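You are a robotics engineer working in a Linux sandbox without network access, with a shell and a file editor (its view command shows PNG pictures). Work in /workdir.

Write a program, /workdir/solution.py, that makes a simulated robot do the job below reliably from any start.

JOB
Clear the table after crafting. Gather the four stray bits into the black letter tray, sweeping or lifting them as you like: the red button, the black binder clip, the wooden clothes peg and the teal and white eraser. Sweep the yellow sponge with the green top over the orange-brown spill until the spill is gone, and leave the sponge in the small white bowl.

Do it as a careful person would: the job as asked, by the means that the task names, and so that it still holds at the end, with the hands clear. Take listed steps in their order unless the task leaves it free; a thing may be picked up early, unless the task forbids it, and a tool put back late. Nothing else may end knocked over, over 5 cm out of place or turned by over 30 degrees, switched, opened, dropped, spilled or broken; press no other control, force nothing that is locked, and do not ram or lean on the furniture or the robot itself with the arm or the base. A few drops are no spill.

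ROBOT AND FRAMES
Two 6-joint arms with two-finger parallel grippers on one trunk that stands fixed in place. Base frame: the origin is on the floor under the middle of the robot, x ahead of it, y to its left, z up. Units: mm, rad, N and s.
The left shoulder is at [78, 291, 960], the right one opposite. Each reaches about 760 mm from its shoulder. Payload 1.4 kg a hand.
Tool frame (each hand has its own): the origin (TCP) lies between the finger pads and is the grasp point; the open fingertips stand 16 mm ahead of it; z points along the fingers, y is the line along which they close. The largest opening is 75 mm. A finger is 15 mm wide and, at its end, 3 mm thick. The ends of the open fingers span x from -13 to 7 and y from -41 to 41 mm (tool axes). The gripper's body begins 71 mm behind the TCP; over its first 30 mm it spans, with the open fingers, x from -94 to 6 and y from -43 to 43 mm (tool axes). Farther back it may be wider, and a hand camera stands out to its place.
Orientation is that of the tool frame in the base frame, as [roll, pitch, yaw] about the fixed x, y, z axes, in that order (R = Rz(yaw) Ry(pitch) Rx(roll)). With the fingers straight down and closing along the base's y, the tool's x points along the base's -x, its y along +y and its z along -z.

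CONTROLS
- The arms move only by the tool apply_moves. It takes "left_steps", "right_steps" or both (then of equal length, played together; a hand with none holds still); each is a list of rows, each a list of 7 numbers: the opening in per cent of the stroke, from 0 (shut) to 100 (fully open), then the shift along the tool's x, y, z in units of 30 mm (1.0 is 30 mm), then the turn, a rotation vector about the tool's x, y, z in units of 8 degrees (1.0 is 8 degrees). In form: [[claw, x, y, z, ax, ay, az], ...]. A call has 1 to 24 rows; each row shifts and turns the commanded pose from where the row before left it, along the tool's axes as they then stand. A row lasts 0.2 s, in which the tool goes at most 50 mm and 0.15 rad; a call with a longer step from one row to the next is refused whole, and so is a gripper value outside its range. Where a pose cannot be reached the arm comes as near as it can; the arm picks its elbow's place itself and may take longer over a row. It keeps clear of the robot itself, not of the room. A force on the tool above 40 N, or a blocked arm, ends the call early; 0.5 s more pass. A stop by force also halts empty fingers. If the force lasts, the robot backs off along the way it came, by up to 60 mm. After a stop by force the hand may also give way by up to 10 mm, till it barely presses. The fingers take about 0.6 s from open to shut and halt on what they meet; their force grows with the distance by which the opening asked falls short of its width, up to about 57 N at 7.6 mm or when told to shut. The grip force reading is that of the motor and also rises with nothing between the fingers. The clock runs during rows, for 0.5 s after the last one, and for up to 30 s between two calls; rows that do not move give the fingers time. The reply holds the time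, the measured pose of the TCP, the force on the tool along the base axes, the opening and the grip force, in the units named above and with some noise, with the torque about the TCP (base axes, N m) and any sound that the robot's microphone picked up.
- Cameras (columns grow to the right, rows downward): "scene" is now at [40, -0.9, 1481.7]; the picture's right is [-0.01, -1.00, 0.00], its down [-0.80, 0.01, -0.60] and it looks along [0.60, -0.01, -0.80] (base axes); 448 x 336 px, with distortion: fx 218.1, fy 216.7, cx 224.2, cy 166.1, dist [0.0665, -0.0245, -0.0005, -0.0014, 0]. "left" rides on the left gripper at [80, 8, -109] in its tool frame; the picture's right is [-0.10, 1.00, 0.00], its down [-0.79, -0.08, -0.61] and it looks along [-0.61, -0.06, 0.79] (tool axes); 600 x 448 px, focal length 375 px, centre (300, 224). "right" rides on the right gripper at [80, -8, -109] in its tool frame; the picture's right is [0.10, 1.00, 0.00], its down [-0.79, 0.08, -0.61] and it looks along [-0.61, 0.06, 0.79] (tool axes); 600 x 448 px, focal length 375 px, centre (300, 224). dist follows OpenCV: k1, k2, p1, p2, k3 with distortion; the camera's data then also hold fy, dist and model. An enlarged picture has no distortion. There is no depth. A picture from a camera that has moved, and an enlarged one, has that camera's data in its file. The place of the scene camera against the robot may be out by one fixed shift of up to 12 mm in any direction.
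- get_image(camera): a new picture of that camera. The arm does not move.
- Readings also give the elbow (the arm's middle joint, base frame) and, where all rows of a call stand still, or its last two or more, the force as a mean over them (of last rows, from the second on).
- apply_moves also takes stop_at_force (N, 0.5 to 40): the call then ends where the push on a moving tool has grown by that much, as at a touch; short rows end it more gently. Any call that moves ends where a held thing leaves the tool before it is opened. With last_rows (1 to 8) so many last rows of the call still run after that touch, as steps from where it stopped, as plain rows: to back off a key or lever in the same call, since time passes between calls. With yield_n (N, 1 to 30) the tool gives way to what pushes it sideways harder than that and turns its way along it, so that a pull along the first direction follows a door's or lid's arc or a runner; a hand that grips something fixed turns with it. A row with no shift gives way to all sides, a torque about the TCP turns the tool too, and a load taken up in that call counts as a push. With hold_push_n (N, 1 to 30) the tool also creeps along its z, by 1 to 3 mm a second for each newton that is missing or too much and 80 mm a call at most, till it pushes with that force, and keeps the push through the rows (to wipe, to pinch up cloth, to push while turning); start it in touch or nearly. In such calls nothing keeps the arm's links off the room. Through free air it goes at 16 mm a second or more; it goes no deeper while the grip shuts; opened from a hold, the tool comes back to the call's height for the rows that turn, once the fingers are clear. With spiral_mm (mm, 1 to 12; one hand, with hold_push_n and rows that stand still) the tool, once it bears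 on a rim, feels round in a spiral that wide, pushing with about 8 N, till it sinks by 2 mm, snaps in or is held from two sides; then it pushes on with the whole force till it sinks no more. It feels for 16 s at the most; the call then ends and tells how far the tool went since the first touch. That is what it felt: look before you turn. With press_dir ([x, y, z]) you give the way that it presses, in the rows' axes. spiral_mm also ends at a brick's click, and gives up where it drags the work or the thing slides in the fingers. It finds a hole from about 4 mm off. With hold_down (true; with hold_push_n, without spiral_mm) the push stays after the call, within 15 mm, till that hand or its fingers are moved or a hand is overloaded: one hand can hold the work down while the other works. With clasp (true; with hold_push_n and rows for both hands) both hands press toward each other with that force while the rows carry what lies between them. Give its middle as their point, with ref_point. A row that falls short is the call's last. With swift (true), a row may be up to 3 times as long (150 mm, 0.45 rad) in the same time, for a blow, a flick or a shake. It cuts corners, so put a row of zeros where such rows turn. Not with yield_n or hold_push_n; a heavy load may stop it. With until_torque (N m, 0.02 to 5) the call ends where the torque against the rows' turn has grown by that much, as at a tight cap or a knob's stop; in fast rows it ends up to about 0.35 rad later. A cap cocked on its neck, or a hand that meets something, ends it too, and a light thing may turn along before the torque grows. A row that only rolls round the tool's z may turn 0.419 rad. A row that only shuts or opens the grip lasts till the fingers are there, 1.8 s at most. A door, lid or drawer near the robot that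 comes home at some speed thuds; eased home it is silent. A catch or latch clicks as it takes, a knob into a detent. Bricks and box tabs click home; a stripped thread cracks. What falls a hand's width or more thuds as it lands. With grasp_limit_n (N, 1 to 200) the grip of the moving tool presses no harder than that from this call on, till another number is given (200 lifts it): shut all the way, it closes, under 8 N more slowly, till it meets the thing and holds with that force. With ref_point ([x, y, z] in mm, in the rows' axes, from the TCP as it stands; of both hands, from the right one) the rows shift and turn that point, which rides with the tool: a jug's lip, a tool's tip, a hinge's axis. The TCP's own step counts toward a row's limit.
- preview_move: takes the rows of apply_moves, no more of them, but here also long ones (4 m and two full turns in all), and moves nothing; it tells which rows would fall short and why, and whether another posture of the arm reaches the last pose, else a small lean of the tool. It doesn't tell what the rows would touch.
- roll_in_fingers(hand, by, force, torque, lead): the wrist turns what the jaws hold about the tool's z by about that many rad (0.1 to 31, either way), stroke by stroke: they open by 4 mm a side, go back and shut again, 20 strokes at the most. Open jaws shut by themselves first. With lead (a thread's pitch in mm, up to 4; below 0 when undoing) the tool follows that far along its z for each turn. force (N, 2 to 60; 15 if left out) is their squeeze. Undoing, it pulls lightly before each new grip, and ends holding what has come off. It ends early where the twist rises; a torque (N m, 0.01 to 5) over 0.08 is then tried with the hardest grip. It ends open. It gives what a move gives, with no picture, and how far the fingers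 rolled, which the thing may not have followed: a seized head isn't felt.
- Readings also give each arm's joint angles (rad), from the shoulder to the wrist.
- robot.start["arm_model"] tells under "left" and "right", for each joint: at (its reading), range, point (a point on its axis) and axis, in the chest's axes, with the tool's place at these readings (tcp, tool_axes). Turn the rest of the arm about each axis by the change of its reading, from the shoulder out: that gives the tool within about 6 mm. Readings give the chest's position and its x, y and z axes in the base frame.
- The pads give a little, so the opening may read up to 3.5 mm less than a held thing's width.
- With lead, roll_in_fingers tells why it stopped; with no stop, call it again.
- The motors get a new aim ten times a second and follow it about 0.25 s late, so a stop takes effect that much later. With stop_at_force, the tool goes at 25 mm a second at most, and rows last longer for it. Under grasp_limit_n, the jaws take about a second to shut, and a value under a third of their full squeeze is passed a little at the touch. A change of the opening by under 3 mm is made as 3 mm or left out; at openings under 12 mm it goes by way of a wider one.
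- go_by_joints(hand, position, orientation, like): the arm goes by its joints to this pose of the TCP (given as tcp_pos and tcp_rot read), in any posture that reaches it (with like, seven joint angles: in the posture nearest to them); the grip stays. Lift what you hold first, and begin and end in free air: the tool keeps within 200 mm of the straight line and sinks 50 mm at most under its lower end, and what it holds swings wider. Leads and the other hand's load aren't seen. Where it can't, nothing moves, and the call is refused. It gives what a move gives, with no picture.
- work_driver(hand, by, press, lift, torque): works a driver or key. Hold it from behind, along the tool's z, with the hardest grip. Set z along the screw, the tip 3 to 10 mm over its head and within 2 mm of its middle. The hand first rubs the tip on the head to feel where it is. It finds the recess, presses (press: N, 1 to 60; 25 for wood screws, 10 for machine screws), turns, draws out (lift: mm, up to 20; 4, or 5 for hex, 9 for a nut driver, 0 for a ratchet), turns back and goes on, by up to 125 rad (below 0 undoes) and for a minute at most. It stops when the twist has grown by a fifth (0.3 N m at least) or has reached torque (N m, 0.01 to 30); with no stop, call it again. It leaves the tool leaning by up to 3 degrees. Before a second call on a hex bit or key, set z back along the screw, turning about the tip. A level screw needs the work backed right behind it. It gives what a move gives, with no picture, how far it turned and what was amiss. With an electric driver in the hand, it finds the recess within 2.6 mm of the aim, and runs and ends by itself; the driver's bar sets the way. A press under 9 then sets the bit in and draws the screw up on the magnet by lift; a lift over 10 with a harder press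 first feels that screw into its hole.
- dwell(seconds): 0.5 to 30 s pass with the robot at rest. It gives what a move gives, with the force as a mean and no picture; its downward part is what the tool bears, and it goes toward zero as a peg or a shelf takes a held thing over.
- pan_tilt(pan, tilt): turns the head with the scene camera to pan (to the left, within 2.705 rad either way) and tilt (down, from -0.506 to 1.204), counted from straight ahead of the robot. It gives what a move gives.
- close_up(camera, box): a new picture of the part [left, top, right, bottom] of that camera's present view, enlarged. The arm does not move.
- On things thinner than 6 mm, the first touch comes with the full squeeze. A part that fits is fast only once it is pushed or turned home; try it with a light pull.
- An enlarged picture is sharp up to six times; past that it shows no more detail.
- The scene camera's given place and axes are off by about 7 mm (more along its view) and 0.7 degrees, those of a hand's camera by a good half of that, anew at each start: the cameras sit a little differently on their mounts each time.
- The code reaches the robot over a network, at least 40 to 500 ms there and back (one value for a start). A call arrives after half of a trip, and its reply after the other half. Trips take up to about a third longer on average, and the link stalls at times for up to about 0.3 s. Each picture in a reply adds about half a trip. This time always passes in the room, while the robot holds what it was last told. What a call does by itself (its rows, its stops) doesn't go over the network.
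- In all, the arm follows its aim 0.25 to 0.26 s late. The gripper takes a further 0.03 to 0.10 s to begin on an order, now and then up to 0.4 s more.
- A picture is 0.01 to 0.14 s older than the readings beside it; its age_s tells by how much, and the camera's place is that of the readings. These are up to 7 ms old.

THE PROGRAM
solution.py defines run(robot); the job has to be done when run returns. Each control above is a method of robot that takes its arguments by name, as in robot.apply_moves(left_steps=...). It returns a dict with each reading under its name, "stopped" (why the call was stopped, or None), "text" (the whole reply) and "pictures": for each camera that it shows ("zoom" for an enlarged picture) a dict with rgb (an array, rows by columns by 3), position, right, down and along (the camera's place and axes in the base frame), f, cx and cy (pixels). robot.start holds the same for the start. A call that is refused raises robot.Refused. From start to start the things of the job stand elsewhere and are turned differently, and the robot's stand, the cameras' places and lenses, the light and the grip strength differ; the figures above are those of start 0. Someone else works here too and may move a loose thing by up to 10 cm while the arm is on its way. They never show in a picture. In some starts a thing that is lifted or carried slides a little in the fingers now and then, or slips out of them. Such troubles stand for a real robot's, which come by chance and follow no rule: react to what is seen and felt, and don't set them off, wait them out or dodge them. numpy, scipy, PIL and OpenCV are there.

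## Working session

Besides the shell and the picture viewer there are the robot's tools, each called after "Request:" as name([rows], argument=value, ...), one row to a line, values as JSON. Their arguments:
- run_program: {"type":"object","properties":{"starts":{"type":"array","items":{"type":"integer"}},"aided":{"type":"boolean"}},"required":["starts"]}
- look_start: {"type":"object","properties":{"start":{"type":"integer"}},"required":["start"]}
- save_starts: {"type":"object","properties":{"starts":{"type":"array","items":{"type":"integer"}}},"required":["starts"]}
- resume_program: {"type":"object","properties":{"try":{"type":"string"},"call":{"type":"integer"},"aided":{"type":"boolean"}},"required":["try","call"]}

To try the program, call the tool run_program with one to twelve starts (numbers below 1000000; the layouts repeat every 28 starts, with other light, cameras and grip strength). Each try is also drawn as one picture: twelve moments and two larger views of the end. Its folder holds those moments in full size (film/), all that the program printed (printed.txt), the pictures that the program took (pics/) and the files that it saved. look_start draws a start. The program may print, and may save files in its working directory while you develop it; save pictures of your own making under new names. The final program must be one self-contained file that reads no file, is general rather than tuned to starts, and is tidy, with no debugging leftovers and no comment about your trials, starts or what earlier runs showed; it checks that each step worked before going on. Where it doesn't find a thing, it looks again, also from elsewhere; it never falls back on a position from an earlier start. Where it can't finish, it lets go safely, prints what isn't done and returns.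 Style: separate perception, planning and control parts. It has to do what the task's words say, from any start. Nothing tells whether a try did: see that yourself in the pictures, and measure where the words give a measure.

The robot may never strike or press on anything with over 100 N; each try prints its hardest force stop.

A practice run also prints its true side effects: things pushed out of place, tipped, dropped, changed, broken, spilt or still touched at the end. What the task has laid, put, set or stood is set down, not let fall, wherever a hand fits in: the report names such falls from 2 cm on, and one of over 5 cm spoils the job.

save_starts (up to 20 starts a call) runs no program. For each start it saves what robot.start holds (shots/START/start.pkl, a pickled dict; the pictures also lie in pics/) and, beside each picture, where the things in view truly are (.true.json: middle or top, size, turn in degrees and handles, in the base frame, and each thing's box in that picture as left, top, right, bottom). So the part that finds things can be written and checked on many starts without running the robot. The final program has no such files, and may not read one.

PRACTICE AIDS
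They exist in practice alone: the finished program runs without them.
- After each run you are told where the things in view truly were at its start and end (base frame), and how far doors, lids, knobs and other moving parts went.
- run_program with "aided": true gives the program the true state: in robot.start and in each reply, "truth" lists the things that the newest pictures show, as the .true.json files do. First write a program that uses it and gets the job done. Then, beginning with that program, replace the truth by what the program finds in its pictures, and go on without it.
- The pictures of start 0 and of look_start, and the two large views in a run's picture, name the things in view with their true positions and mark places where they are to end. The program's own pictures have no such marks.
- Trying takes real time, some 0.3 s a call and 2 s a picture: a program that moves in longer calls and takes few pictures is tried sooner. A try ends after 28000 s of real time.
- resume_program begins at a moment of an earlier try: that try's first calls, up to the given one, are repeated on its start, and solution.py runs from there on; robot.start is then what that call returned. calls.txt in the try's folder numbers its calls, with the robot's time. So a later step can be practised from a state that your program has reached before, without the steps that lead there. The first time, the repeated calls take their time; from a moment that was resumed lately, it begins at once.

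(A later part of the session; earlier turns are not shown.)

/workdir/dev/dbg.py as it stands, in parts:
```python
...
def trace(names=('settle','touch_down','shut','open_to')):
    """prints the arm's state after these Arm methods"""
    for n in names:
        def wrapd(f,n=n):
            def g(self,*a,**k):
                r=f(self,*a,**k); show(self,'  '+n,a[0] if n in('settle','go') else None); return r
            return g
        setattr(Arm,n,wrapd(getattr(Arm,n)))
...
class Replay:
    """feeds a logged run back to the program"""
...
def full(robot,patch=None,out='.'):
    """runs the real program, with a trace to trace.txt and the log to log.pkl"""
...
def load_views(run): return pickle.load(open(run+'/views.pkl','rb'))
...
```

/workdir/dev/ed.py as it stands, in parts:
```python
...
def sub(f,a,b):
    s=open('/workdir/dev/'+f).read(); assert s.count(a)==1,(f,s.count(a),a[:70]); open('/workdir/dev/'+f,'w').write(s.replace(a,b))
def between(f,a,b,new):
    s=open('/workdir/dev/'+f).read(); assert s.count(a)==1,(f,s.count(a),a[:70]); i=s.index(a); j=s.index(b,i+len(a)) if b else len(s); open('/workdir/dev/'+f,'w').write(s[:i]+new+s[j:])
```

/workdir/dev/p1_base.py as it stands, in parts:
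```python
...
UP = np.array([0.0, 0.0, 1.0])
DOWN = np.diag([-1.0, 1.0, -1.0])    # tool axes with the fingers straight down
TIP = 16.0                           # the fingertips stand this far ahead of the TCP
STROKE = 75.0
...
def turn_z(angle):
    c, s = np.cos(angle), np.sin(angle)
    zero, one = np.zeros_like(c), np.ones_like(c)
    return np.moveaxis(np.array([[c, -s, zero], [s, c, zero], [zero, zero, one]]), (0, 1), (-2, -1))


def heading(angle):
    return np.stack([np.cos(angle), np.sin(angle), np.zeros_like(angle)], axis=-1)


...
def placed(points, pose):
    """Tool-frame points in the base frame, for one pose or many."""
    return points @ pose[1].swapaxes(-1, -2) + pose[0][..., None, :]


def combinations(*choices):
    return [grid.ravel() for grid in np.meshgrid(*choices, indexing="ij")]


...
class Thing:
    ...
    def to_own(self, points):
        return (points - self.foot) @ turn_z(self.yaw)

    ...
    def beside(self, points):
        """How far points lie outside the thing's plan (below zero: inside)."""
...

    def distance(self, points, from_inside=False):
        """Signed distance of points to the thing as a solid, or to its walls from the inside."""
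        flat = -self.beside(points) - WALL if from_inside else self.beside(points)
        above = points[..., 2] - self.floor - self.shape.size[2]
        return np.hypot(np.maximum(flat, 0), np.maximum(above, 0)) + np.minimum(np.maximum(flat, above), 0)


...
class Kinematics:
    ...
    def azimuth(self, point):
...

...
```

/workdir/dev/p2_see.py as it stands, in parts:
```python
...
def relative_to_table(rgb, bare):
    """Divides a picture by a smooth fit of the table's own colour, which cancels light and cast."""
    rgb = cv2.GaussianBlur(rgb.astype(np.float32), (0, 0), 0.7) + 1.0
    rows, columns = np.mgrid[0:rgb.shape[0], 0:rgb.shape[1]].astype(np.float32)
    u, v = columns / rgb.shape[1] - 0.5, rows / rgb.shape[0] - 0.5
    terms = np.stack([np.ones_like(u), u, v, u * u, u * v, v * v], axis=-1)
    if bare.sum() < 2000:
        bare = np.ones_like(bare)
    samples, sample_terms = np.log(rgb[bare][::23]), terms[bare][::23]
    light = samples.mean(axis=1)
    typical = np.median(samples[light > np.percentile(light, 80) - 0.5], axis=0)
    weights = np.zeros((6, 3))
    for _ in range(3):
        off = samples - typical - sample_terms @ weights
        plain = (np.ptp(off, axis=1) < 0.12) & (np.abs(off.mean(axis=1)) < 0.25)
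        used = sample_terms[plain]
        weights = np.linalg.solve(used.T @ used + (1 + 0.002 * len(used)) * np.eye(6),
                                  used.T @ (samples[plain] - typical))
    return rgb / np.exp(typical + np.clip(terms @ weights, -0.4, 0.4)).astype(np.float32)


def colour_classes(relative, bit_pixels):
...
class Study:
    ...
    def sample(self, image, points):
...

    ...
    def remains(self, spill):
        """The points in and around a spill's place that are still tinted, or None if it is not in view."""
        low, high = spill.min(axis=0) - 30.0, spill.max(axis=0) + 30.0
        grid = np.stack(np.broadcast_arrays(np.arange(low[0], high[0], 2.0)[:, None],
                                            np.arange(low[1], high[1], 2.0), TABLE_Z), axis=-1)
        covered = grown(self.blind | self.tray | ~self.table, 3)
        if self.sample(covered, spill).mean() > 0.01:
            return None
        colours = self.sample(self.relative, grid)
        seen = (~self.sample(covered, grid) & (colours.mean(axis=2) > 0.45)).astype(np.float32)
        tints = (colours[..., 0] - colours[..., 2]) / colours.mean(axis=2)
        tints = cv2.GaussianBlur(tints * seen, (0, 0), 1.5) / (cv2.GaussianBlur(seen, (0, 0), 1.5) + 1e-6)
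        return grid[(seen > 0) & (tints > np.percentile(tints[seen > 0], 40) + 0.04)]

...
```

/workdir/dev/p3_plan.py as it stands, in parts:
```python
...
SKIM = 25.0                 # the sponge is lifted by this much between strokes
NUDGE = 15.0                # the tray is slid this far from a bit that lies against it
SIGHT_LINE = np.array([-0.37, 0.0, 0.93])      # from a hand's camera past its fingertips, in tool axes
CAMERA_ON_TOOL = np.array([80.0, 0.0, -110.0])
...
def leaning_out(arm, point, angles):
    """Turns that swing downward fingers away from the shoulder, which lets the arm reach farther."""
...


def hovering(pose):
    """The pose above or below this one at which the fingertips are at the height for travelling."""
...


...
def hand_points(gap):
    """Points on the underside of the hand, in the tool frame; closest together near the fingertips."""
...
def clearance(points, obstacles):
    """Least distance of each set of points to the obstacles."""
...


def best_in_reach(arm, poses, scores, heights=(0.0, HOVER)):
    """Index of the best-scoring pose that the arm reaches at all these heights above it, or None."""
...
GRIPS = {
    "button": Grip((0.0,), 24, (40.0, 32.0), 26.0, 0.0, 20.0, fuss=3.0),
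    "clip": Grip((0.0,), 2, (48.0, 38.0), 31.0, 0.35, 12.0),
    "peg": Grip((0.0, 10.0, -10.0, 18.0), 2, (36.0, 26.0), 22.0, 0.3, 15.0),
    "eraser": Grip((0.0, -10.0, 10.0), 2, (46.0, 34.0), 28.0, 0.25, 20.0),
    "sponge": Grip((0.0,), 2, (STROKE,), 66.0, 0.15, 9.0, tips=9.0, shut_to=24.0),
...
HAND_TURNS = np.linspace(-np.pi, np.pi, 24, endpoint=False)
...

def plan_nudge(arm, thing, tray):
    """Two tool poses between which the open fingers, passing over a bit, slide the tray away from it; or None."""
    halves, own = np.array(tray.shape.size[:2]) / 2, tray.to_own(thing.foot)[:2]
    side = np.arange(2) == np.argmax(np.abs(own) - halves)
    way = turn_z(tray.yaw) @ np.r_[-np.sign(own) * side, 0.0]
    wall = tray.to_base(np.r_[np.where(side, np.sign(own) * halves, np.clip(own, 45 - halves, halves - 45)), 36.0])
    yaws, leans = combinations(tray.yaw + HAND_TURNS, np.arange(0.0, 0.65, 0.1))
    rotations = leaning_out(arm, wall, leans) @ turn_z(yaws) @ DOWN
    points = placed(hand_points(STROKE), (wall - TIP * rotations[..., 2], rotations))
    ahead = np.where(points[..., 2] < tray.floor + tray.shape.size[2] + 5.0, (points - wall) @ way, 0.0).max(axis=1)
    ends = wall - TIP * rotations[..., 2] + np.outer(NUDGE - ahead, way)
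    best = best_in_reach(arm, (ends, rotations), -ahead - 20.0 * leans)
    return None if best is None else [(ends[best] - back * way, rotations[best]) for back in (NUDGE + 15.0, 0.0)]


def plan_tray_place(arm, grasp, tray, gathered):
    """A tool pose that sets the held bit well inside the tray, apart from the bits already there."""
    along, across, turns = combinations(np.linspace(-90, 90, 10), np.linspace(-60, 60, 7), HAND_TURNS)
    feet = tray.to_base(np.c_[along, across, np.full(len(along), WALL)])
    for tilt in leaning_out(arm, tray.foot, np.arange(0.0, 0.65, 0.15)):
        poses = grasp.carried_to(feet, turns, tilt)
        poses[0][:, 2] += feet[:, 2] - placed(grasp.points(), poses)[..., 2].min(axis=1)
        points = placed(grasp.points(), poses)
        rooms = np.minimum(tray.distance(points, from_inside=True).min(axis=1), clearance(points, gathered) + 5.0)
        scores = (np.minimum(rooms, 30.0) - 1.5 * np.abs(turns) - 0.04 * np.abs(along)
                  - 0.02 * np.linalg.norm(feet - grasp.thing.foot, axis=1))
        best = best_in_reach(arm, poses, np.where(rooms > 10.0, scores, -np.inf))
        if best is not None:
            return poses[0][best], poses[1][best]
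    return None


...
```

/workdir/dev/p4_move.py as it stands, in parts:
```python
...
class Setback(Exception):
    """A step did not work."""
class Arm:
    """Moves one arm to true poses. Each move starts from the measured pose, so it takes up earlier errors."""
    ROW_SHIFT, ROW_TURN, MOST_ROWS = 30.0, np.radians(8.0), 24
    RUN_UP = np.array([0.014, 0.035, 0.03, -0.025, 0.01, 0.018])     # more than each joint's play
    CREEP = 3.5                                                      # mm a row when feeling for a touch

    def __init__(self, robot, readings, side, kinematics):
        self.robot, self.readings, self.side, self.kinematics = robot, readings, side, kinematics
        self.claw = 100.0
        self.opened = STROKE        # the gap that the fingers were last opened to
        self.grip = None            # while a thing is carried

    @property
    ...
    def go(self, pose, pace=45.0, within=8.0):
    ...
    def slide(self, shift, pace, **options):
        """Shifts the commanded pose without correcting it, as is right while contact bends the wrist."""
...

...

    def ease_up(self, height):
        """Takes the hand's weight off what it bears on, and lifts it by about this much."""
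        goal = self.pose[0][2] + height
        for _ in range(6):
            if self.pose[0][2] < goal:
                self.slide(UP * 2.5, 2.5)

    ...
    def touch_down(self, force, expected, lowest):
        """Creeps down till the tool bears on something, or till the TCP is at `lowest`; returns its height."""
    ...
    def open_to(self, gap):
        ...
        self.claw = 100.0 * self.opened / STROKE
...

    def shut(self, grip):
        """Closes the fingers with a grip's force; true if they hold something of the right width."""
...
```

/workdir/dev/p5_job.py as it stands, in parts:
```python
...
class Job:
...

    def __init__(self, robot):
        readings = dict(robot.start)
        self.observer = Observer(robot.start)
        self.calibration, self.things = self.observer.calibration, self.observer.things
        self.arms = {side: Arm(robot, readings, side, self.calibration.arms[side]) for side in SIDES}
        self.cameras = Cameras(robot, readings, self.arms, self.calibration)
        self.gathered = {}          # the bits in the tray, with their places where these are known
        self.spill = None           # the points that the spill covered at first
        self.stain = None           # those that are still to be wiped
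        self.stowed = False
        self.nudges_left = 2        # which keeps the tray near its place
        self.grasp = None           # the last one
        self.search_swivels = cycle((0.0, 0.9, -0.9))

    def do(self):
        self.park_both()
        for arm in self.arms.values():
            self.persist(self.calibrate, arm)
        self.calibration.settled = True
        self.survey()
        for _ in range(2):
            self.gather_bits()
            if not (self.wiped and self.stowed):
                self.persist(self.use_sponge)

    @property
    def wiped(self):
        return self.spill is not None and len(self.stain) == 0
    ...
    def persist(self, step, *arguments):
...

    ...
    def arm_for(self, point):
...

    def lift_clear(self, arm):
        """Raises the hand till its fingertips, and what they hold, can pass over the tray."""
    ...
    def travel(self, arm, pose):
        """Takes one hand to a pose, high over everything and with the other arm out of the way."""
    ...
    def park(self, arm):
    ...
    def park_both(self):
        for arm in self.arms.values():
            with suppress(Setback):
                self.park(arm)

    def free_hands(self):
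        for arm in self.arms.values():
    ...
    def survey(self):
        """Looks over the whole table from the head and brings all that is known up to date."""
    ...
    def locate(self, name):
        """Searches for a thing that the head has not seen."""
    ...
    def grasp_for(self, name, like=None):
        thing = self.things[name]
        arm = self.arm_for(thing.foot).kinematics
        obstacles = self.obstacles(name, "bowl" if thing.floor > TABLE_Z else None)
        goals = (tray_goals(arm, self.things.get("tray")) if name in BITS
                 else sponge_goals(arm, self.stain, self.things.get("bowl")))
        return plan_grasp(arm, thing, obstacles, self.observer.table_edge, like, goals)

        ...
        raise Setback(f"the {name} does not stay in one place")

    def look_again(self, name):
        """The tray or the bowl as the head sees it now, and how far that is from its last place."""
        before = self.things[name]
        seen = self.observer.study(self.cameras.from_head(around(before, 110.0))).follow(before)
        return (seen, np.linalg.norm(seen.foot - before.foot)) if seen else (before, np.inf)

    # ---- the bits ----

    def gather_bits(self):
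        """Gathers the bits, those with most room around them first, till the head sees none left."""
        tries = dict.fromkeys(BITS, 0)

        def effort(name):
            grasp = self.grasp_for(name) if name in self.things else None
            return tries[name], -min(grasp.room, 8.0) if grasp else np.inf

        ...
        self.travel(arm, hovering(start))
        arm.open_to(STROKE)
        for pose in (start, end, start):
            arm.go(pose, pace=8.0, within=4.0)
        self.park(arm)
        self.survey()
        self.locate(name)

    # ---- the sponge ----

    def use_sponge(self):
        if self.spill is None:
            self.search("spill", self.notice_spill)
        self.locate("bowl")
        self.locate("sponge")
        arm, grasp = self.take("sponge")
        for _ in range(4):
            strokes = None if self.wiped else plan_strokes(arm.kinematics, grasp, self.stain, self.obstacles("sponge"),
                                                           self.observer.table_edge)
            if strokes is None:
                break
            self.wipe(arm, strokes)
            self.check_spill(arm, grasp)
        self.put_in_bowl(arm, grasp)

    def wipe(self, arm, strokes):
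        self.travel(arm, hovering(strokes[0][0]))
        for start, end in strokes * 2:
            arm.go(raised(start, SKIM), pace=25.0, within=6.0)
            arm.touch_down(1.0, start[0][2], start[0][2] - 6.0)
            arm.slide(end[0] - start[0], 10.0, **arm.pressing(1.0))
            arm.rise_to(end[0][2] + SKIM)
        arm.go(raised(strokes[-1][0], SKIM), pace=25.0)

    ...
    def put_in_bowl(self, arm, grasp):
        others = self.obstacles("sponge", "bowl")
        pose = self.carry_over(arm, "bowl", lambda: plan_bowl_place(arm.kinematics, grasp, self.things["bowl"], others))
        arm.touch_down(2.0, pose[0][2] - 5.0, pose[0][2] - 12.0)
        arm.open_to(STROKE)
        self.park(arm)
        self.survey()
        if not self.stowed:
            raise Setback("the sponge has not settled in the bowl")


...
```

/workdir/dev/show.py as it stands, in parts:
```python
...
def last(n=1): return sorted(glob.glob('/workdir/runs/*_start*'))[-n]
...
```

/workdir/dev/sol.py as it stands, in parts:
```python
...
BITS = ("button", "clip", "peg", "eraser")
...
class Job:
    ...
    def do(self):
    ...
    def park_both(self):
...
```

```bash
cd /workdir/dev; cat > t_up.py <<'E'
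from dbg import *
import glob,re
for run in sorted(glob.glob('../runs/027*'))[:6]:
    L=pickle.load(open(run+'/log.pkl','rb'))
    i=1
    while i<len(L):
        def is_e(i):
            e=L[i]
            if e[0]!='apply_moves' or 'hold_push_n' in e[1]: return False
            rows=e[1].get('left_steps')
            return rows is not None and len(rows)==1 and abs(np.linalg.norm(rows[0][1:4])*30-2.5)<.01
        if is_e(i):
            p0=np.array(L[i-1][2]['left_tcp_pos']); rad=p0[:2]-(78,291); rad/=np.linalg.norm(rad); out=[]
            j=i
            while j<len(L) and (is_e(j) or j<i+7) and 'left_steps' in L[j][1] and len(L[j][1]['left_steps'])<9:
                d=np.array(L[j][2]['left_tcp_pos'])-p0; out.append(f"({d[:2]@rad:.1f},{d[1]*rad[0]-d[0]*rad[1]:.1f},{d[2]:.1f})"); j+=1
            print(run[8:],*out); i=j
        i+=1
print()
for run in sorted(glob.glob('../runs/02[567]*')):
    L=pickle.load(open(run+'/log.pkl','rb'))
    for m in re.finditer(r'\[(\d+)\] put_in_bowl',open(run+'/trace.txt').read()):
        k=int(m.group(1))
        i=next((i for i in range(k,len(L)) if L[i][0]=='apply_moves' and L[i][1].get('right_steps',[[0]])[0][0]==100),None)
        p0=np.array(L[i][2]['right_tcp_pos']); rad=p0[:2]-(78,-291); R=np.linalg.norm(rad); rad/=R; d=np.array(L[i+1][2]['right_tcp_pos'])-p0
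        T=Rotation.from_euler('xyz',L[i][2]['right_tcp_rot']).as_matrix()
        print(run[8:],f"R {R:.0f} ({d[:2]@rad:.1f},{d[1]*rad[0]-d[0]*rad[1]:.1f},{d[2]:.1f}) along y {d[:2]@T[:2,1]:.1f} radiality {abs(T[:2,1]@rad):.2f}")
E
python t_up.py
```

```text
027_start10 (0.1,0.1,0.2) (0.2,-0.8,0.3) (0.2,-0.5,0.2) (-0.7,-0.1,0.4) (-1.0,0.3,0.5) (-2.6,0.2,0.7) (-1.9,0.1,0.7)
027_start10 (0.0,0.1,0.0) (0.0,0.6,0.4) (0.0,0.0,0.4) (0.0,0.1,0.6) (-0.0,-0.1,0.7) (-0.1,-0.8,1.1) (-0.7,0.7,1.6)
027_start10 (0.1,0.2,0.2) (0.0,0.0,0.3) (0.0,0.3,0.4) (0.1,0.3,0.6) (0.0,0.0,0.6) (0.3,-0.0,1.0) (-0.0,0.9,1.1)
027_start10 (0.0,0.0,0.3) (0.0,-0.3,0.5) (-0.0,0.3,0.5) (0.1,0.0,0.7) (-0.2,0.3,0.6) (-1.7,-0.7,0.5) (-2.8,-0.3,2.4)
027_start12 (0.1,-0.1,0.3) (0.1,-0.1,0.3) (0.1,-0.1,0.4) (0.1,-0.1,0.6) (0.1,-0.1,0.7) (0.0,0.3,0.7) (-0.1,0.5,2.8)
027_start12 (0.1,0.3,0.3) (0.0,0.0,0.2) (0.0,0.0,0.3) (0.1,-0.5,0.5) (0.0,-0.1,0.6) (-1.8,-0.0,0.9) (-2.4,0.4,1.9)
027_start12 (0.1,0.3,0.2) (-0.3,-0.3,0.5) (-0.3,-0.1,0.5) (-0.5,0.0,0.6) (-0.8,0.4,0.8) (-0.8,0.6,1.0) (-3.2,3.4,3.4)
027_start12 (-0.1,-0.3,0.0) (-0.1,0.2,0.3) (-0.1,0.0,0.4) (-0.2,-0.0,0.6) (-0.8,0.0,0.7) (-1.9,-0.4,0.9) (-1.5,0.2,0.6)
027_start18 (-0.1,0.0,0.2) (-0.1,0.0,0.6) (-0.3,0.1,0.7) (-0.4,-0.1,0.9) (-1.0,-0.1,1.1) (-2.1,-0.8,1.5) (-4.2,-0.9,2.0)
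027_start18 (0.1,-0.1,0.2) (0.0,0.0,0.6) (-0.0,0.2,0.7) (-0.0,0.6,1.0) (0.1,0.3,1.3) (0.1,0.4,1.5) (0.7,-1.2,2.1)
027_start18 (0.1,-0.2,0.4) (0.1,-0.1,0.5) (0.1,-0.2,0.6) (0.1,-0.2,0.9) (0.1,-0.1,1.3) (-0.3,0.0,1.4) (-0.6,0.2,1.4)
027_start18 (-0.2,0.6,0.0) (-0.1,0.4,0.4) (-0.1,0.0,0.7) (-1.1,0.8,0.9) (-1.2,-0.0,1.3) (-2.2,0.3,1.5) (-3.3,0.3,1.4)
027_start19 (-0.1,0.3,0.1) (-0.1,0.5,0.2) (-0.1,0.2,0.3) (-0.1,0.6,0.6) (-0.5,0.4,1.3) (-1.6,1.6,1.3) (0.2,1.3,1.2)
027_start19 (-0.2,0.2,0.3) (-0.4,0.0,0.5) (-0.7,0.2,0.7) (-0.8,0.0,1.0) (-1.2,0.3,1.2) (-2.8,0.2,1.5) (-2.6,-0.3,1.5)
027_start19 (0.0,0.0,0.2) (0.1,0.3,0.2) (0.1,0.1,0.4) (0.1,0.1,0.5) (-0.0,-0.1,0.7) (-0.4,-0.1,0.9) (-2.6,0.1,2.5)
027_start19 (0.1,0.3,0.1) (0.1,0.0,0.2) (0.1,0.1,0.4) (0.1,0.2,0.4) (-1.2,0.0,0.6) (-2.1,-0.2,0.8) (-2.1,-0.3,0.7)
027_start20 (0.0,0.1,0.1) (0.1,0.3,0.4) (0.2,0.5,0.7) (0.2,0.5,0.7) (0.1,0.2,0.7) (0.1,0.4,0.9) (0.4,0.1,1.2)
027_start20 (-0.1,0.1,0.1) (0.1,-0.4,0.4) (0.1,-0.4,0.6) (-0.2,0.1,0.7) (-0.8,-0.3,1.0) (-1.7,0.1,1.0) (-2.2,-0.1,1.2)
027_start20 (-0.1,-0.1,0.2) (-0.1,0.1,0.5) (-0.0,-0.3,0.6) (-0.1,-0.2,0.9) (-0.2,-0.2,1.1) (-0.9,-0.3,1.4) (-2.8,0.3,1.4)
027_start20 (0.1,-0.1,0.3) (0.0,0.1,0.3) (0.4,0.0,0.9) (0.4,0.6,0.9) (0.5,0.2,1.2) (0.5,0.4,1.4) (0.7,-0.0,1.8)
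027_start23 (-0.1,0.3,0.1) (-0.0,0.4,0.3) (-0.1,0.1,0.3) (-0.1,-0.1,0.3) (-0.1,-0.1,0.7) (-0.0,-0.1,1.1) (-3.0,-0.2,0.8)
027_start23 (0.0,0.0,0.2) (0.0,0.0,0.3) (-0.1,0.1,0.5) (-0.1,0.1,0.6) (-0.4,-0.3,0.7) (-2.3,0.1,0.8) (-2.1,0.4,1.0)
027_start23 (0.0,0.0,0.2) (0.0,0.0,0.4) (-0.1,0.0,0.4) (-0.1,0.1,0.6) (-1.5,-0.5,0.8) (-3.0,-0.5,0.8) (-2.8,-0.3,0.9)
027_start23 (-0.1,-0.0,0.2) (-0.2,-0.5,0.2) (-0.2,-0.5,0.5) (-0.4,-0.3,0.7) (-0.4,-0.2,0.8) (-2.3,-0.6,1.1) (-3.2,-0.1,1.5)

025_start1 R 465 (6.3,-0.3,45.1) along y 4.7 radiality 0.78
025_start11 R 489 (-0.2,0.3,46.7) along y 0.3 radiality 0.01
025_start13 R 574 (-7.2,-1.8,30.9) along y -2.8 radiality 0.15
025_start3 R 498 (-1.0,0.5,35.3) along y 0.4 radiality 0.15
025_start4 R 520 (-4.3,-0.9,27.0) along y -1.4 radiality 0.12
025_start5 R 516 (-2.2,0.1,46.3) along y -0.5 radiality 0.28
025_start6 R 507 (-3.8,-0.1,36.0) along y -0.7 radiality 0.16
025_start8 R 459 (-5.7,-0.7,33.3) along y 5.3 radiality 0.96
026_start0 R 523 (-4.2,0.2,40.4) along y -1.6 radiality 0.42
026_start14 R 460 (-4.6,0.4,36.0) along y -4.4 radiality 0.98
026_start15 R 582 (-9.8,-2.6,20.3) along y -4.1 radiality 0.15
026_start16 R 454 (0.6,2.7,35.2) along y -0.3 radiality 0.95
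026_start17 R 499 (-3.4,-0.2,36.9) along y -0.6 radiality 0.12
026_start21 R 454 (-5.8,0.6,28.5) along y -5.7 radiality 0.95
026_start22 R 502 (-4.7,0.7,42.7) along y -4.4 radiality 0.89
026_start7 R 529 (-7.0,-0.8,41.7) along y -1.5 radiality 0.09
026_start7 R 537 (-11.5,-0.6,22.2) along y -1.6 radiality 0.09
027_start10 R 502 (-8.7,1.1,16.6) along y -8.5 radiality 0.95
027_start12 R 485 (-4.2,0.1,31.7) along y -3.9 radiality 0.93
027_start18 R 434 (-7.2,-0.1,21.6) along y 6.5 radiality 0.90
027_start19 R 501 (-3.8,1.0,27.8) along y 2.8 radiality 0.51
027_start20 R 489 (-2.0,0.4,42.9) along y -0.5 radiality 0.42
027_start23 R 440 (-5.2,0.4,32.1) along y -5.2 radiality 1.00
027_start24 R 488 (-6.5,0.5,38.3) along y -6.2 radiality 0.93
027_start25 R 527 (-6.4,0.6,35.0) along y 0.9 radiality 0.05
027_start25 R 510 (-10.7,-0.1,29.5) along y -0.1 radiality 0.00
027_start26 R 480 (-7.1,1.7,25.2) along y -7.2 radiality 1.00
027_start27 R 502 (-8.1,-0.9,27.2) along y 7.9 radiality 0.93
027_start27 R 505 (-5.7,-0.7,25.3) along y -5.1 radiality 0.93
027_start7 R 533 (-5.9,-0.1,26.2) along y 0.8 radiality 0.15
027_start9 R 494 (-4.8,-0.7,24.6) along y -0.4 radiality 0.06
```

```bash
cd /workdir/dev; cat > t_r25.py <<'E'
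from dbg import *
r=Replay('../runs/027_start25'); job=Job(r)
old=sol.plan_strokes
def ps(*a):
    pickle.dump(a,open('ps.pkl','wb')); s=old(*a); tray=[o for o in a[3] if o.name=='tray'][0]
    print('strokes',s is not None,len(a[2]),a[2].min(0),a[2].max(0),a[4],[(o.name,o.place) for o in a[3]],'stain to tray',tray.beside(a[2]).min(),tray.beside(a[2]).max()); raise EndOfLog
sol.plan_strokes=ps
try: job.do()
except EndOfLog as e: print('end',e)
V=load_views('../runs/027_start25'); ks=[k for k in V if V[k]['view']['source']=='scene']; print(ks)
ims=[cv2.imdecode(V[k]['view']['rgb'],1)[...,::-1] for k in (ks[0],ks[-1])]
cv2.imwrite('v.png',np.vstack(ims))
E
python t_r25.py
```

```text
end (57, 'apply_moves')
[7, 34, 37, 67, 70, 85, 88, 91, 121, 151, 182, 199, 216, 229, 249, 263]
```

View /workdir/dev/v.png

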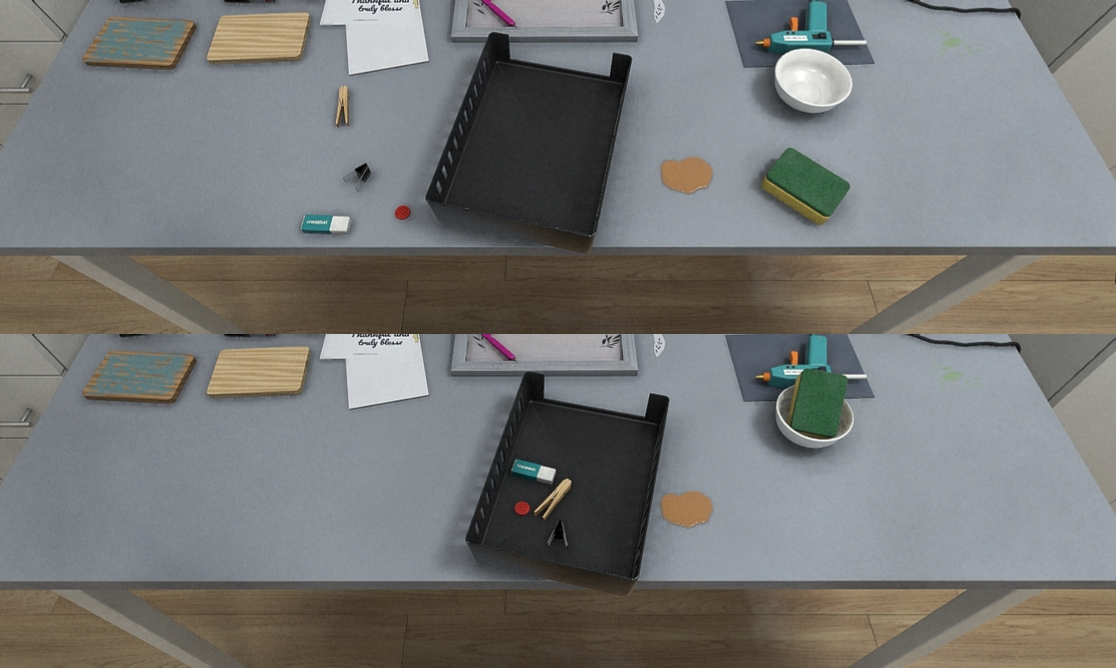

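```bash
cd /workdir/dev; cat > t_pert.py <<'E'
import pickle,glob,numpy as np,os,re
n=0
for run in sorted(glob.glob('../runs/0[12]*')):
    if not os.path.exists(run+'/trace.txt') or not os.path.exists(run+'/log.pkl'): continue
    L=pickle.load(open(run+'/log.pkl','rb')); last={}; n+=1
    ph=[(int(a),b) for a,b in re.findall(r'^\[(\d+)\] (\w+.*)$',open(run+'/trace.txt').read(),re.M) if not b.startswith(('survey','make_room'))]
    for i,e in enumerate(L):
        r=e[2]
        if 'clock' in r: rd=r
        for t in r.get('truth') or []:
            nm=t['name']; c=np.array(t['centre'])
            if 'jaw' in nm: continue
            if nm in last and np.linalg.norm((c-last[nm][0])[:2])>30 and abs(c[2]-last[nm][0][2])<1.5 and c[2]<(800 if nm in('letter tray','small bowl') else 777) and i-last[nm][1]<12:
                d=min(np.linalg.norm(np.array(rd[s+'_tcp_pos'])-last[nm][0]) for s in('left','right'))
                print(run[8:],i,nm,(c-last[nm][0])[:2],'tcp dist %.0f'%d,[b for a,b in ph if a<i][-1:])
            last[nm]=(c,i)
print(n)
E
python t_pert.py
```

```text
017_start1 353 sponge [89. -4.] tcp dist 91 ['calibrate []']
017_start1 366 sponge [91. -2.] tcp dist 93 ['calibrate []']
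017_start1 377 sponge [92. -2.] tcp dist 93 ['calibrate []']
017_start1 388 sponge [92. -3.] tcp dist 93 ['calibrate []']
017_start3 212 sponge [102.  -6.] tcp dist 106 ['calibrate []']
017_start3 224 sponge [103. -10.] tcp dist 108 ['calibrate []']
017_start3 237 sponge [102.  -7.] tcp dist 105 ['calibrate []']
017_start3 249 sponge [103.  -8.] tcp dist 106 ['calibrate []']
018_start26 218 sponge [104.   8.] tcp dist 107 ['wipe []']
018_start26 231 sponge [105.   8.] tcp dist 109 ['wipe []']
018_start26 244 sponge [105.   6.] tcp dist 108 ['wipe []']
018_start26 257 sponge [105.   7.] tcp dist 108 ['wipe []']
018_start26 271 sponge [105.   5.] tcp dist 108 ['wipe []']
018_start26 284 sponge [105.   7.] tcp dist 109 ['wipe []']
019_start12 82 clothes peg [ 50. -23.] tcp dist 27 ["gather ['peg']"]
019_start12 195 sponge [57. 27.] tcp dist 66 ['wipe []']
019_start12 208 sponge [56. 27.] tcp dist 65 ['wipe []']
019_start12 220 sponge [57. 27.] tcp dist 66 ['wipe []']
019_start12 232 sponge [57. 26.] tcp dist 66 ['wipe []']
019_start12 244 sponge [57. 28.] tcp dist 66 ['wipe []']
019_start12 255 sponge [59. 27.] tcp dist 67 ['wipe []']
019_start18 53 button [ 67. -54.] tcp dist 31 ["gather ['button']"]
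019_start18 247 sponge [100.   0.] tcp dist 104 ['wipe []']
019_start26 273 sponge [103.   8.] tcp dist 107 ['wipe []']
019_start26 286 sponge [104.   7.] tcp dist 107 ['wipe []']
019_start26 300 sponge [104.   6.] tcp dist 107 ['wipe []']
019_start26 313 sponge [104.   6.] tcp dist 108 ['wipe []']
019_start26 327 sponge [103.   7.] tcp dist 107 ['wipe []']
019_start26 340 sponge [104.   6.] tcp dist 107 ['wipe []']
020_start18 95 binder clip [-25.  41.] tcp dist 36 ["gather ['clip']"]
020_start19 226 sponge [97. 28.] tcp dist 105 ['wipe []']
020_start19 245 sponge [98. 26.] tcp dist 105 ['wipe []']
020_start19 258 sponge [98. 28.] tcp dist 105 ['wipe []']
020_start26 164 binder clip [-32. -17.] tcp dist 23 ["gather ['clip']"]
020_start26 239 sponge [104.   6.] tcp dist 107 ['wipe []']
020_start26 254 sponge [104.   7.] tcp dist 107 ['wipe []']
020_start26 268 sponge [104.   6.] tcp dist 106 ['wipe []']
020_start26 281 sponge [104.   6.] tcp dist 107 ['wipe []']
020_start26 294 sponge [104.   5.] tcp dist 107 ['wipe []']
020_start26 307 sponge [103.   7.] tcp dist 106 ['wipe []']
021_start10 15 letter tray [ 32. -20.] tcp dist 158 ['calibrate []']
025_start1 166 eraser [32. 41.] tcp dist 36 ["gather ['eraser']"]
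025_start1 229 sponge [47.  0.] tcp dist 49 ['wipe []']
025_start1 241 sponge [51.  1.] tcp dist 52 ['wipe []']
025_start1 254 sponge [48.  0.] tcp dist 49 ['wipe []']
025_start1 268 sponge [48. -2.] tcp dist 49 ['wipe []']
025_start1 280 sponge [49.  1.] tcp dist 50 ['wipe []']
025_start1 292 sponge [49.  0.] tcp dist 50 ['wipe []']
025_start11 257 sponge [97. 19.] tcp dist 104 ['wipe []']
025_start11 269 sponge [100.  19.] tcp dist 106 ['wipe []']
025_start11 282 sponge [99. 19.] tcp dist 104 ['wipe []']
025_start11 295 sponge [100.  16.] tcp dist 105 ['wipe []']
025_start11 307 sponge [100.  19.] tcp dist 106 ['wipe []']
025_start11 319 sponge [99. 19.] tcp dist 105 ['wipe []']
025_start13 78 button [72. 42.] tcp dist 31 ["gather ['button']"]
025_start13 98 button [-25.  29.] tcp dist 17 ["gather ['button']"]
025_start3 140 eraser [ 59. -14.] tcp dist 38 ["gather ['eraser']"]
025_start3 236 sponge [103.  -6.] tcp dist 106 ['wipe []']
025_start3 248 sponge [104.  -6.] tcp dist 107 ['wipe []']
025_start3 260 sponge [104.  -7.] tcp dist 107 ['wipe []']
025_start3 272 sponge [105.  -6.] tcp dist 108 ['wipe []']
025_start3 284 sponge [104.  -5.] tcp dist 107 ['wipe []']
025_start3 296 sponge [104.  -6.] tcp dist 107 ['wipe []']
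025_start4 222 sponge [99.  7.] tcp dist 100 ['wipe []']
025_start4 234 sponge [101.   4.] tcp dist 102 ['wipe []']
025_start4 245 sponge [101.   4.] tcp dist 101 ['wipe []']
025_start4 258 sponge [102.   3.] tcp dist 102 ['wipe []']
025_start4 270 sponge [101.   5.] tcp dist 101 ['wipe []']
025_start4 283 sponge [101.   5.] tcp dist 102 ['wipe []']
025_start5 222 sponge [104.   4.] tcp dist 107 ['wipe []']
025_start5 236 sponge [104.   6.] tcp dist 106 ['wipe []']
025_start5 248 sponge [103.   8.] tcp dist 105 ['wipe []']
025_start5 260 sponge [104.   1.] tcp dist 106 ['wipe []']
025_start5 273 sponge [103.   6.] tcp dist 106 ['wipe []']
025_start5 286 sponge [103.   7.] tcp dist 106 ['wipe []']
025_start6 238 sponge [97. 12.] tcp dist 105 ['wipe []']
025_start6 249 sponge [99. 10.] tcp dist 107 ['wipe []']
025_start6 273 sponge [97. 10.] tcp dist 105 ['wipe []']
025_start6 285 sponge [98. 10.] tcp dist 106 ['wipe []']
025_start6 297 sponge [99. 10.] tcp dist 107 ['wipe []']
025_start8 232 sponge [56.  3.] tcp dist 58 ['wipe []']
025_start8 245 sponge [58.  2.] tcp dist 59 ['wipe []']
025_start8 257 sponge [57.  2.] tcp dist 58 ['wipe []']
025_start8 271 sponge [57.  1.] tcp dist 58 ['wipe []']
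025_start8 284 sponge [57.  2.] tcp dist 58 ['wipe []']
025_start8 297 sponge [57.  2.] tcp dist 58 ['wipe []']
026_start0 51 small bowl [  8. -50.] tcp dist 170 ['calibrate []']
026_start14 211 sponge [105.  10.] tcp dist 109 ['wipe []']
026_start14 224 sponge [103.   8.] tcp dist 107 ['wipe []']
026_start14 236 sponge [105.   8.] tcp dist 109 ['wipe []']
026_start14 248 sponge [104.   7.] tcp dist 108 ['wipe []']
026_start14 260 sponge [104.   8.] tcp dist 108 ['wipe []']
026_start14 272 sponge [105.   8.] tcp dist 108 ['wipe []']
026_start15 48 small bowl [67. 73.] tcp dist 263 ['calibrate []']
026_start15 275 sponge [96. 31.] tcp dist 100 ['wipe []']
026_start16 217 sponge [90.  9.] tcp dist 95 ['wipe []']
026_start16 229 sponge [92.  8.] tcp dist 97 ['wipe []']
026_start16 241 sponge [91.  8.] tcp dist 96 ['wipe []']
026_start16 253 sponge [91.  7.] tcp dist 95 ['wipe []']
026_start16 264 sponge [91.  8.] tcp dist 95 ['wipe []']
026_start17 236 sponge [52.  1.] tcp dist 56 ['wipe []']
026_start17 249 sponge [52.  3.] tcp dist 54 ['wipe []']
026_start17 259 sponge [54.  3.] tcp dist 56 ['wipe []']
026_start17 270 sponge [55.  0.] tcp dist 58 ['wipe []']
026_start17 282 sponge [52.  3.] tcp dist 55 ['wipe []']
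026_start17 294 sponge [53.  5.] tcp dist 55 ['wipe []']
026_start21 71 button [ 66. -74.] tcp dist 31 ["gather ['button']"]
026_start21 228 sponge [41. 55.] tcp dist 72 ['wipe []']
026_start21 240 sponge [43. 54.] tcp dist 72 ['wipe []']
026_start21 257 sponge [42. 53.] tcp dist 71 ['wipe []']
026_start21 271 sponge [41. 53.] tcp dist 70 ['wipe []']
026_start21 284 sponge [41. 54.] tcp dist 71 ['wipe []']
026_start22 217 sponge [ 6. 87.] tcp dist 95 ['wipe []']
026_start22 230 sponge [ 6. 84.] tcp dist 92 ['wipe []']
026_start22 242 sponge [ 6. 87.] tcp dist 95 ['wipe []']
026_start22 253 sponge [ 6. 86.] tcp dist 95 ['wipe []']
026_start22 265 sponge [ 7. 86.] tcp dist 94 ['wipe []']
026_start22 277 sponge [ 6. 85.] tcp dist 94 ['wipe []']
027_start10 238 sponge [101.   2.] tcp dist 102 ['wipe []']
027_start10 250 sponge [101.   0.] tcp dist 102 ['wipe []']
027_start10 261 sponge [101.   3.] tcp dist 102 ['wipe []']
027_start10 271 sponge [101.   3.] tcp dist 102 ['wipe []']
027_start12 223 sponge [53. 50.] tcp dist 74 ['wipe []']
027_start12 235 sponge [53. 48.] tcp dist 73 ['wipe []']
027_start12 247 sponge [55. 49.] tcp dist 75 ['wipe []']
027_start12 259 sponge [53. 47.] tcp dist 73 ['wipe []']
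027_start12 271 sponge [53. 47.] tcp dist 73 ['wipe []']
027_start12 283 sponge [53. 47.] tcp dist 73 ['wipe []']
027_start18 226 sponge [100.   0.] tcp dist 104 ['wipe []']
027_start18 238 sponge [102.  -1.] tcp dist 105 ['wipe []']
027_start18 250 sponge [102.   1.] tcp dist 105 ['wipe []']
027_start18 263 sponge [102.  -1.] tcp dist 105 ['wipe []']
027_start18 275 sponge [103.   0.] tcp dist 106 ['wipe []']
027_start18 288 sponge [102.   0.] tcp dist 105 ['wipe []']
027_start19 218 sponge [99. 27.] tcp dist 105 ['wipe []']
027_start19 230 sponge [101.  26.] tcp dist 106 ['wipe []']
027_start19 244 sponge [100.  29.] tcp dist 107 ['wipe []']
027_start19 257 sponge [101.  24.] tcp dist 105 ['wipe []']
027_start19 269 sponge [101.  27.] tcp dist 106 ['wipe []']
027_start19 282 sponge [100.  29.] tcp dist 106 ['wipe []']
027_start20 229 sponge [101.  16.] tcp dist 103 ['wipe []']
027_start20 241 sponge [102.  20.] tcp dist 104 ['wipe []']
027_start20 255 sponge [101.  23.] tcp dist 105 ['wipe []']
027_start20 273 sponge [101.  20.] tcp dist 104 ['wipe []']
027_start20 285 sponge [101.  22.] tcp dist 104 ['wipe []']
027_start23 173 eraser [28. 56.] tcp dist 38 ["gather ['eraser']"]
027_start23 231 sponge [102.  13.] tcp dist 105 ['wipe []']
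027_start23 242 sponge [102.  13.] tcp dist 105 ['wipe []']
027_start23 253 sponge [103.  13.] tcp dist 106 ['wipe []']
027_start23 265 sponge [102.  12.] tcp dist 105 ['wipe []']
027_start23 277 sponge [102.  13.] tcp dist 105 ['wipe []']
027_start23 288 sponge [103.  12.] tcp dist 106 ['wipe []']
027_start24 48 small bowl [ -7. -34.] tcp dist 104 ['calibrate []']
027_start24 49 small bowl [ -7. -32.] tcp dist 287 ['calibrate []']
027_start24 304 sponge [57. 34.] tcp dist 71 ['wipe []']
027_start24 316 sponge [57. 35.] tcp dist 72 ['wipe []']
027_start24 328 sponge [57. 33.] tcp dist 71 ['wipe []']
027_start25 74 letter tray [-11. -52.] tcp dist 210 ["gather ['button']"]
027_start26 159 binder clip [37. 61.] tcp dist 49 ["gather ['clip']"]
027_start26 228 sponge [82.  7.] tcp dist 85 ['wipe []']
027_start26 242 sponge [84.  6.] tcp dist 86 ['wipe []']
027_start26 256 sponge [85.  7.] tcp dist 87 ['wipe []']
027_start26 276 sponge [83.  7.] tcp dist 86 ['wipe []']
027_start26 289 sponge [84.  7.] tcp dist 87 ['wipe []']
027_start27 139 clothes peg [12. 54.] tcp dist 39 ["gather ['peg']"]
027_start7 217 sponge [105.  13.] tcp dist 108 ['wipe []']
027_start7 229 sponge [106.  10.] tcp dist 107 ['wipe []']
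027_start7 241 sponge [105.  10.] tcp dist 106 ['wipe []']
027_start7 253 sponge [106.   8.] tcp dist 107 ['wipe []']
027_start7 265 sponge [105.  11.] tcp dist 106 ['wipe []']
027_start7 276 sponge [105.  11.] tcp dist 107 ['wipe []']
027_start9 230 sponge [104.   8.] tcp dist 107 ['wipe []']
027_start9 243 sponge [102.   8.] tcp dist 106 ['wipe []']
027_start9 255 sponge [103.   7.] tcp dist 106 ['wipe []']
027_start9 267 sponge [104.   6.] tcp dist 107 ['wipe []']
027_start9 284 sponge [105.   9.] tcp dist 108 ['wipe []']
45
```

```bash
cd /workdir/dev; python - <<'E'
from ed import *
sub('p1_base.py','''    def distance(self, points, from_inside=False):''','''    def way_from(self, point):
        """The direction that leads the thing away from a point, square to the side that faces it."""
        own = self.to_own(point) * (1, 1, 0)
        if self.shape.size[0] != self.shape.size[1]:
            own[np.argmin(np.abs(own[:2]) - np.array(self.shape.size[:2]) / 2)] = 0.0
        return -turn_z(self.yaw) @ own / np.linalg.norm(own)

    def distance(self, points, from_inside=False):''')
sub('p3_plan.py','''NUDGE = 15.0                # the tray is slid this far from a bit that lies against it
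''','')
between('p3_plan.py','def plan_nudge(arm, thing, tray):','def plan_tray_place','''def plan_shove(arm, thing, way, distance):
    """Tool poses by which the open fingers, passing over small things, slide the tray or the bowl; or None."""
    yaws, leans = combinations(np.arctan2(way[1], way[0]) + HAND_TURNS, np.arange(0.0, 0.65, 0.1))
    rotations = leaning_out(arm, thing.foot - way * thing.shape.size[1] / 2, leans) @ turn_z(yaws) @ DOWN
    touches = thing.foot + UP * 36.0 - way * 300.0 - TIP * rotations[..., 2]
    for _ in range(8):
        touches += np.outer(clearance(placed(hand_points(STROKE), (touches, rotations)), [thing]), way)
    best = best_in_reach(arm, (touches + way * distance, rotations), touches @ way - 20.0 * leans)
    if best is None:
        return None
    return [(touches[best] + way * along, rotations[best]) for along in (-15.0, distance, distance - 25.0)]


''')
sub('p2_see.py','if self.sample(covered, spill).mean() > 0.01:','if self.sample(covered, spill).mean() > 0.03:')
sub('p5_job.py','''        self.nudges_left = 2        # which keeps the tray near its place
''','''        self.shoved = {name: np.zeros(3) for name in self.ROOM_TO_WIPE}      # by the robot itself
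''')
sub('p5_job.py','''

    def __init__(self, robot):
        readings''','''
    ROOM_TO_WIPE = {"tray": 26.0, "bowl": 15.0}     # needed between these and the spill
    MOST_ASIDE = 35.0                               # what has been shoved farther is shoved back in the end

    def __init__(self, robot):
        readings''')
sub('p5_job.py','''                self.persist(self.use_sponge)
''','''                self.persist(self.use_sponge)
        for name in self.shoved:
            self.persist(self.shove_back, name)
''')
sub('p5_job.py','''    # ---- the bits ----
''','''    def shove(self, name, way, distance):
        """Slides the tray or the bowl along the table, if an arm can."""
        self.locate(name)
        thing = self.things[name]
        arm = self.arm_for(thing.foot - way * thing.shape.size[1])
        poses = plan_shove(arm.kinematics, thing, way, distance)
        if poses is None:
            return
        self.travel(arm, hovering(poses[0]))
        arm.open_to(STROKE)
        for pose in poses:
            arm.go(pose, pace=8.0, within=4.0)
        self.shoved[name] += way * distance
        self.park(arm)
        self.survey()

    def shove_back(self, name):
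        distance = np.linalg.norm(self.shoved[name])
        if distance > self.MOST_ASIDE:
            self.shove(name, -self.shoved[name] / distance, distance - 10.0)

    # ---- the bits ----
''')
between('p5_job.py','''        arm = self.arm_for(thing.foot)
        poses = plan_nudge(''','    # ---- the sponge ----','''        if cramped and np.linalg.norm(self.shoved["tray"]) < self.MOST_ASIDE:
            self.shove("tray", tray.way_from(thing.foot), 15.0)
            self.locate(name)

''')
sub('p5_job.py','''        self.locate("bowl")
        self.locate("sponge")
''','''        if not self.wiped:
            self.lay_spill_free()
        self.locate("bowl")
        self.locate("sponge")
''')
sub('p5_job.py','''    def wipe(self, arm, strokes):
''','''    def lay_spill_free(self):
        """Slides the tray or the bowl aside if it stands too close to the spill, or on it."""
        for name, room in self.ROOM_TO_WIPE.items():
            self.locate(name)
            lack = room - self.things[name].beside(self.spill).min()
            if lack > 0.0:
                self.shove(name, self.things[name].way_from(self.spill.mean(axis=0)), lack + 12.0)

    def wipe(self, arm, strokes):
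''')
sub('p5_job.py','''            arm.touch_down(1.0, start[0][2], start[0][2] - 6.0)
''','''            if arm.touch_down(1.0, start[0][2], start[0][2] - 6.0) > start[0][2] + 18.0:
                raise Setback("the sponge has landed on top of something")
''')
between('p5_job.py','''        arm.touch_down(2.0, pose[0][2] - 5.0, pose[0][2] - 12.0)''','''        self.park(arm)
        self.survey()
        if not self.stowed''','''        for _ in range(3):
            arm.touch_down(2.0, pose[0][2] - 5.0, pose[0][2] - 12.0)
            arm.open_to(STROKE)
            arm.draw_up(30.0)
            self.lift_clear(arm)
            if not arm.shut(GRIPS["sponge"]):       # it has not come up with the open fingers
                arm.open_to(STROKE)
                break
''')
sub('p4_move.py','''    def ease_up(self, height):''','''    def draw_up(self, height):
        """Lifts the hand plumb after it has come down, against the inward swerve that the joints' friction gives."""
        self.slide(UP * height + heading(self.kinematics.azimuth(self.pose[0])) * self.SWERVE, 8.0)

    def ease_up(self, height):''')
sub('p4_move.py','''    CREEP = 3.5 ''','''    SWERVE = 6.0                                                     # toward the shoulder, on turning to rise
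    CREEP = 3.5 ''')
E
sh build.sh; grep -n "touch_down" ../runs/02[567]*/trace.txt | awk -F'tipz ' '{print $2}' | awk '$(NF-2)>30 && $NF>3 {print $1}' | sort -n | awk '{a[NR]=$1} END{for(i=1;i<=NR;i+=int(NR/25)) printf "%s ",a[i]; print ""}'; cat stress.py
```

```text
3.6 5.1 5.5 5.8 6.1 6.4 6.6 6.8 7.3 7.7 8.2 8.5 8.7 9.1 10.0 10.6 11.3 11.7 12.0 12.9 13.4 13.9 35.7 41.3 43.0 45.0 47.1 
"""repeated grasps of one bit at random leans, set down at random places"""
from dbg import *
def stress(robot,names,cycles,seed=0,topple=0.0,near_wall=0.0):
    rng=np.random.default_rng(seed)
    def do(self):
        self.park_both(); arm=self.arms['left']; self.persist(self.calibrate,arm); self.calibration.settled=True; self.survey()
        plan=sol.plan_grasp; want={}
        def biased(a,thing,obst,edge,like=None,goals=()):
            if like is None: like=turn_z(thing.yaw+want['flip'])@DOWN@turn([0,want['pitch'],0])@turn([want['roll'],0,0])
            return plan(a,thing,obst,edge,like,goals)
        sol.plan_grasp=biased
        def cycle_(name):
            self.locate(name); t=self.things[name]; a,g=self.take(name)
            local=DOWN.T@turn_z(g.thing.yaw).T@g.pose[1]; z=g.pose[1][:,2]
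            info=f"pose{SHAPES[name].index(g.thing.shape)} flip{int(local[0,0]<0)} pitch{np.degrees(np.arcsin(g.pose[1][2,0])):.0f} roll{np.degrees(np.arcsin(g.pose[1][2,1])):.0f} open{g.opening:.0f} gap{a.gap}"
            top=rng.random()<topple; near=near_wall>rng.random()
            for _ in range(400):
                foot=np.array([rng.uniform(self.observer.table_edge+50,600),rng.uniform(60,420),TABLE_Z]); tilt=np.eye(3)
                if top and name!='button': tilt=turn(heading(g.thing.yaw)*rng.choice([-1,1])*rng.uniform(0.8,1.15))
                pose=g.carried_to(foot,np.array(rng.uniform(-1.5,1.5)),tilt); pts=placed(g.points(),pose); pose=raised(pose,TABLE_Z-pts[:,2].min())
                room=clearance(placed(g.points(),pose),self.obstacles(name))
                if room>8 and self.things['tray'].beside(foot)<(45 if near else 999) and a.kinematics.reach(pose)[1] and a.kinematics.reach(raised(pose,95))[1]: break
            else: pose=g.pose
            self.travel(a,hovering(pose)); a.touch_down(2.,pose[0][2],pose[0][2]-12); self.release(a); self.park(a); self.survey()
            sol.print('ok',name,info)
        for i in range(cycles):
            want.update(flip=rng.choice([0,np.pi]),pitch=rng.uniform(-.6,.6)*rng.choice([0,1]),roll=rng.uniform(-.4,.4)*rng.choice([0,0,1]))
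            self.grasp=None; name=names[i%len(names)]
            if not self.attempt(cycle_,name) and self.grasp:
                g=self.grasp; local=DOWN.T@turn_z(g.thing.yaw).T@g.pose[1]
                sol.print(f"   FAIL pose{SHAPES[name].index(g.thing.shape)} flip{int(local[0,0]<0)} pitch{np.degrees(np.arcsin(g.pose[1][2,0])):.0f} roll{np.degrees(np.arcsin(g.pose[1][2,1])):.0f} open{g.opening:.0f}")
        return []
    Job.do=do
    full(robot)
```

```bash
cd /workdir/dev; cat > x_shove.py <<'E'
"""the robot itself plays the colleague: puts the tray or the bowl onto the spill, then does the sponge's part"""
from dbg import *
def shove_test(robot,name,dist):
    def do(self):
        self.park_both()
        for arm in self.arms.values(): self.persist(self.calibrate,arm)
        self.calibration.settled=True; self.survey()
        t=self.things[name]; sol.print('before',t.place,'gap',t.beside(self.spill).min())
        self.shove(name,-t.way_from(self.spill.mean(axis=0)),dist(t.beside(self.spill).min())); self.shoved[name]*=0
        t=self.things[name]; sol.print('moved',t.place,'gap',t.beside(self.spill).min())
        old=self.wipe
        def wipe(*a):
            t=self.things[name]; sol.print('wiping',t.place,'gap',t.beside(self.spill).min(),self.shoved); old(*a)
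        self.wipe=wipe
        for _ in range(2):
            if not (self.wiped and self.stowed): self.persist(self.use_sponge)
        for n in self.shoved: self.persist(self.shove_back,n)
        sol.print('end',self.things[name].place)
        self.gathered=dict.fromkeys(BITS)
    Job.do=do
    full(robot)
E
cat > ../solution.py <<'E'
import sys,os; sys.path.insert(0,'/workdir/dev')
import x_shove
def run(robot):
    s=int(os.getcwd().split('start')[-1])
    if s in (26,7,25): x_shove.shove_test(robot,'tray',lambda gap: {26:95.,7:75.,25:55.}[s])
    else: x_shove.shove_test(robot,'bowl',lambda gap: min(gap+25,100.))
E
```

```text
(no output)
```

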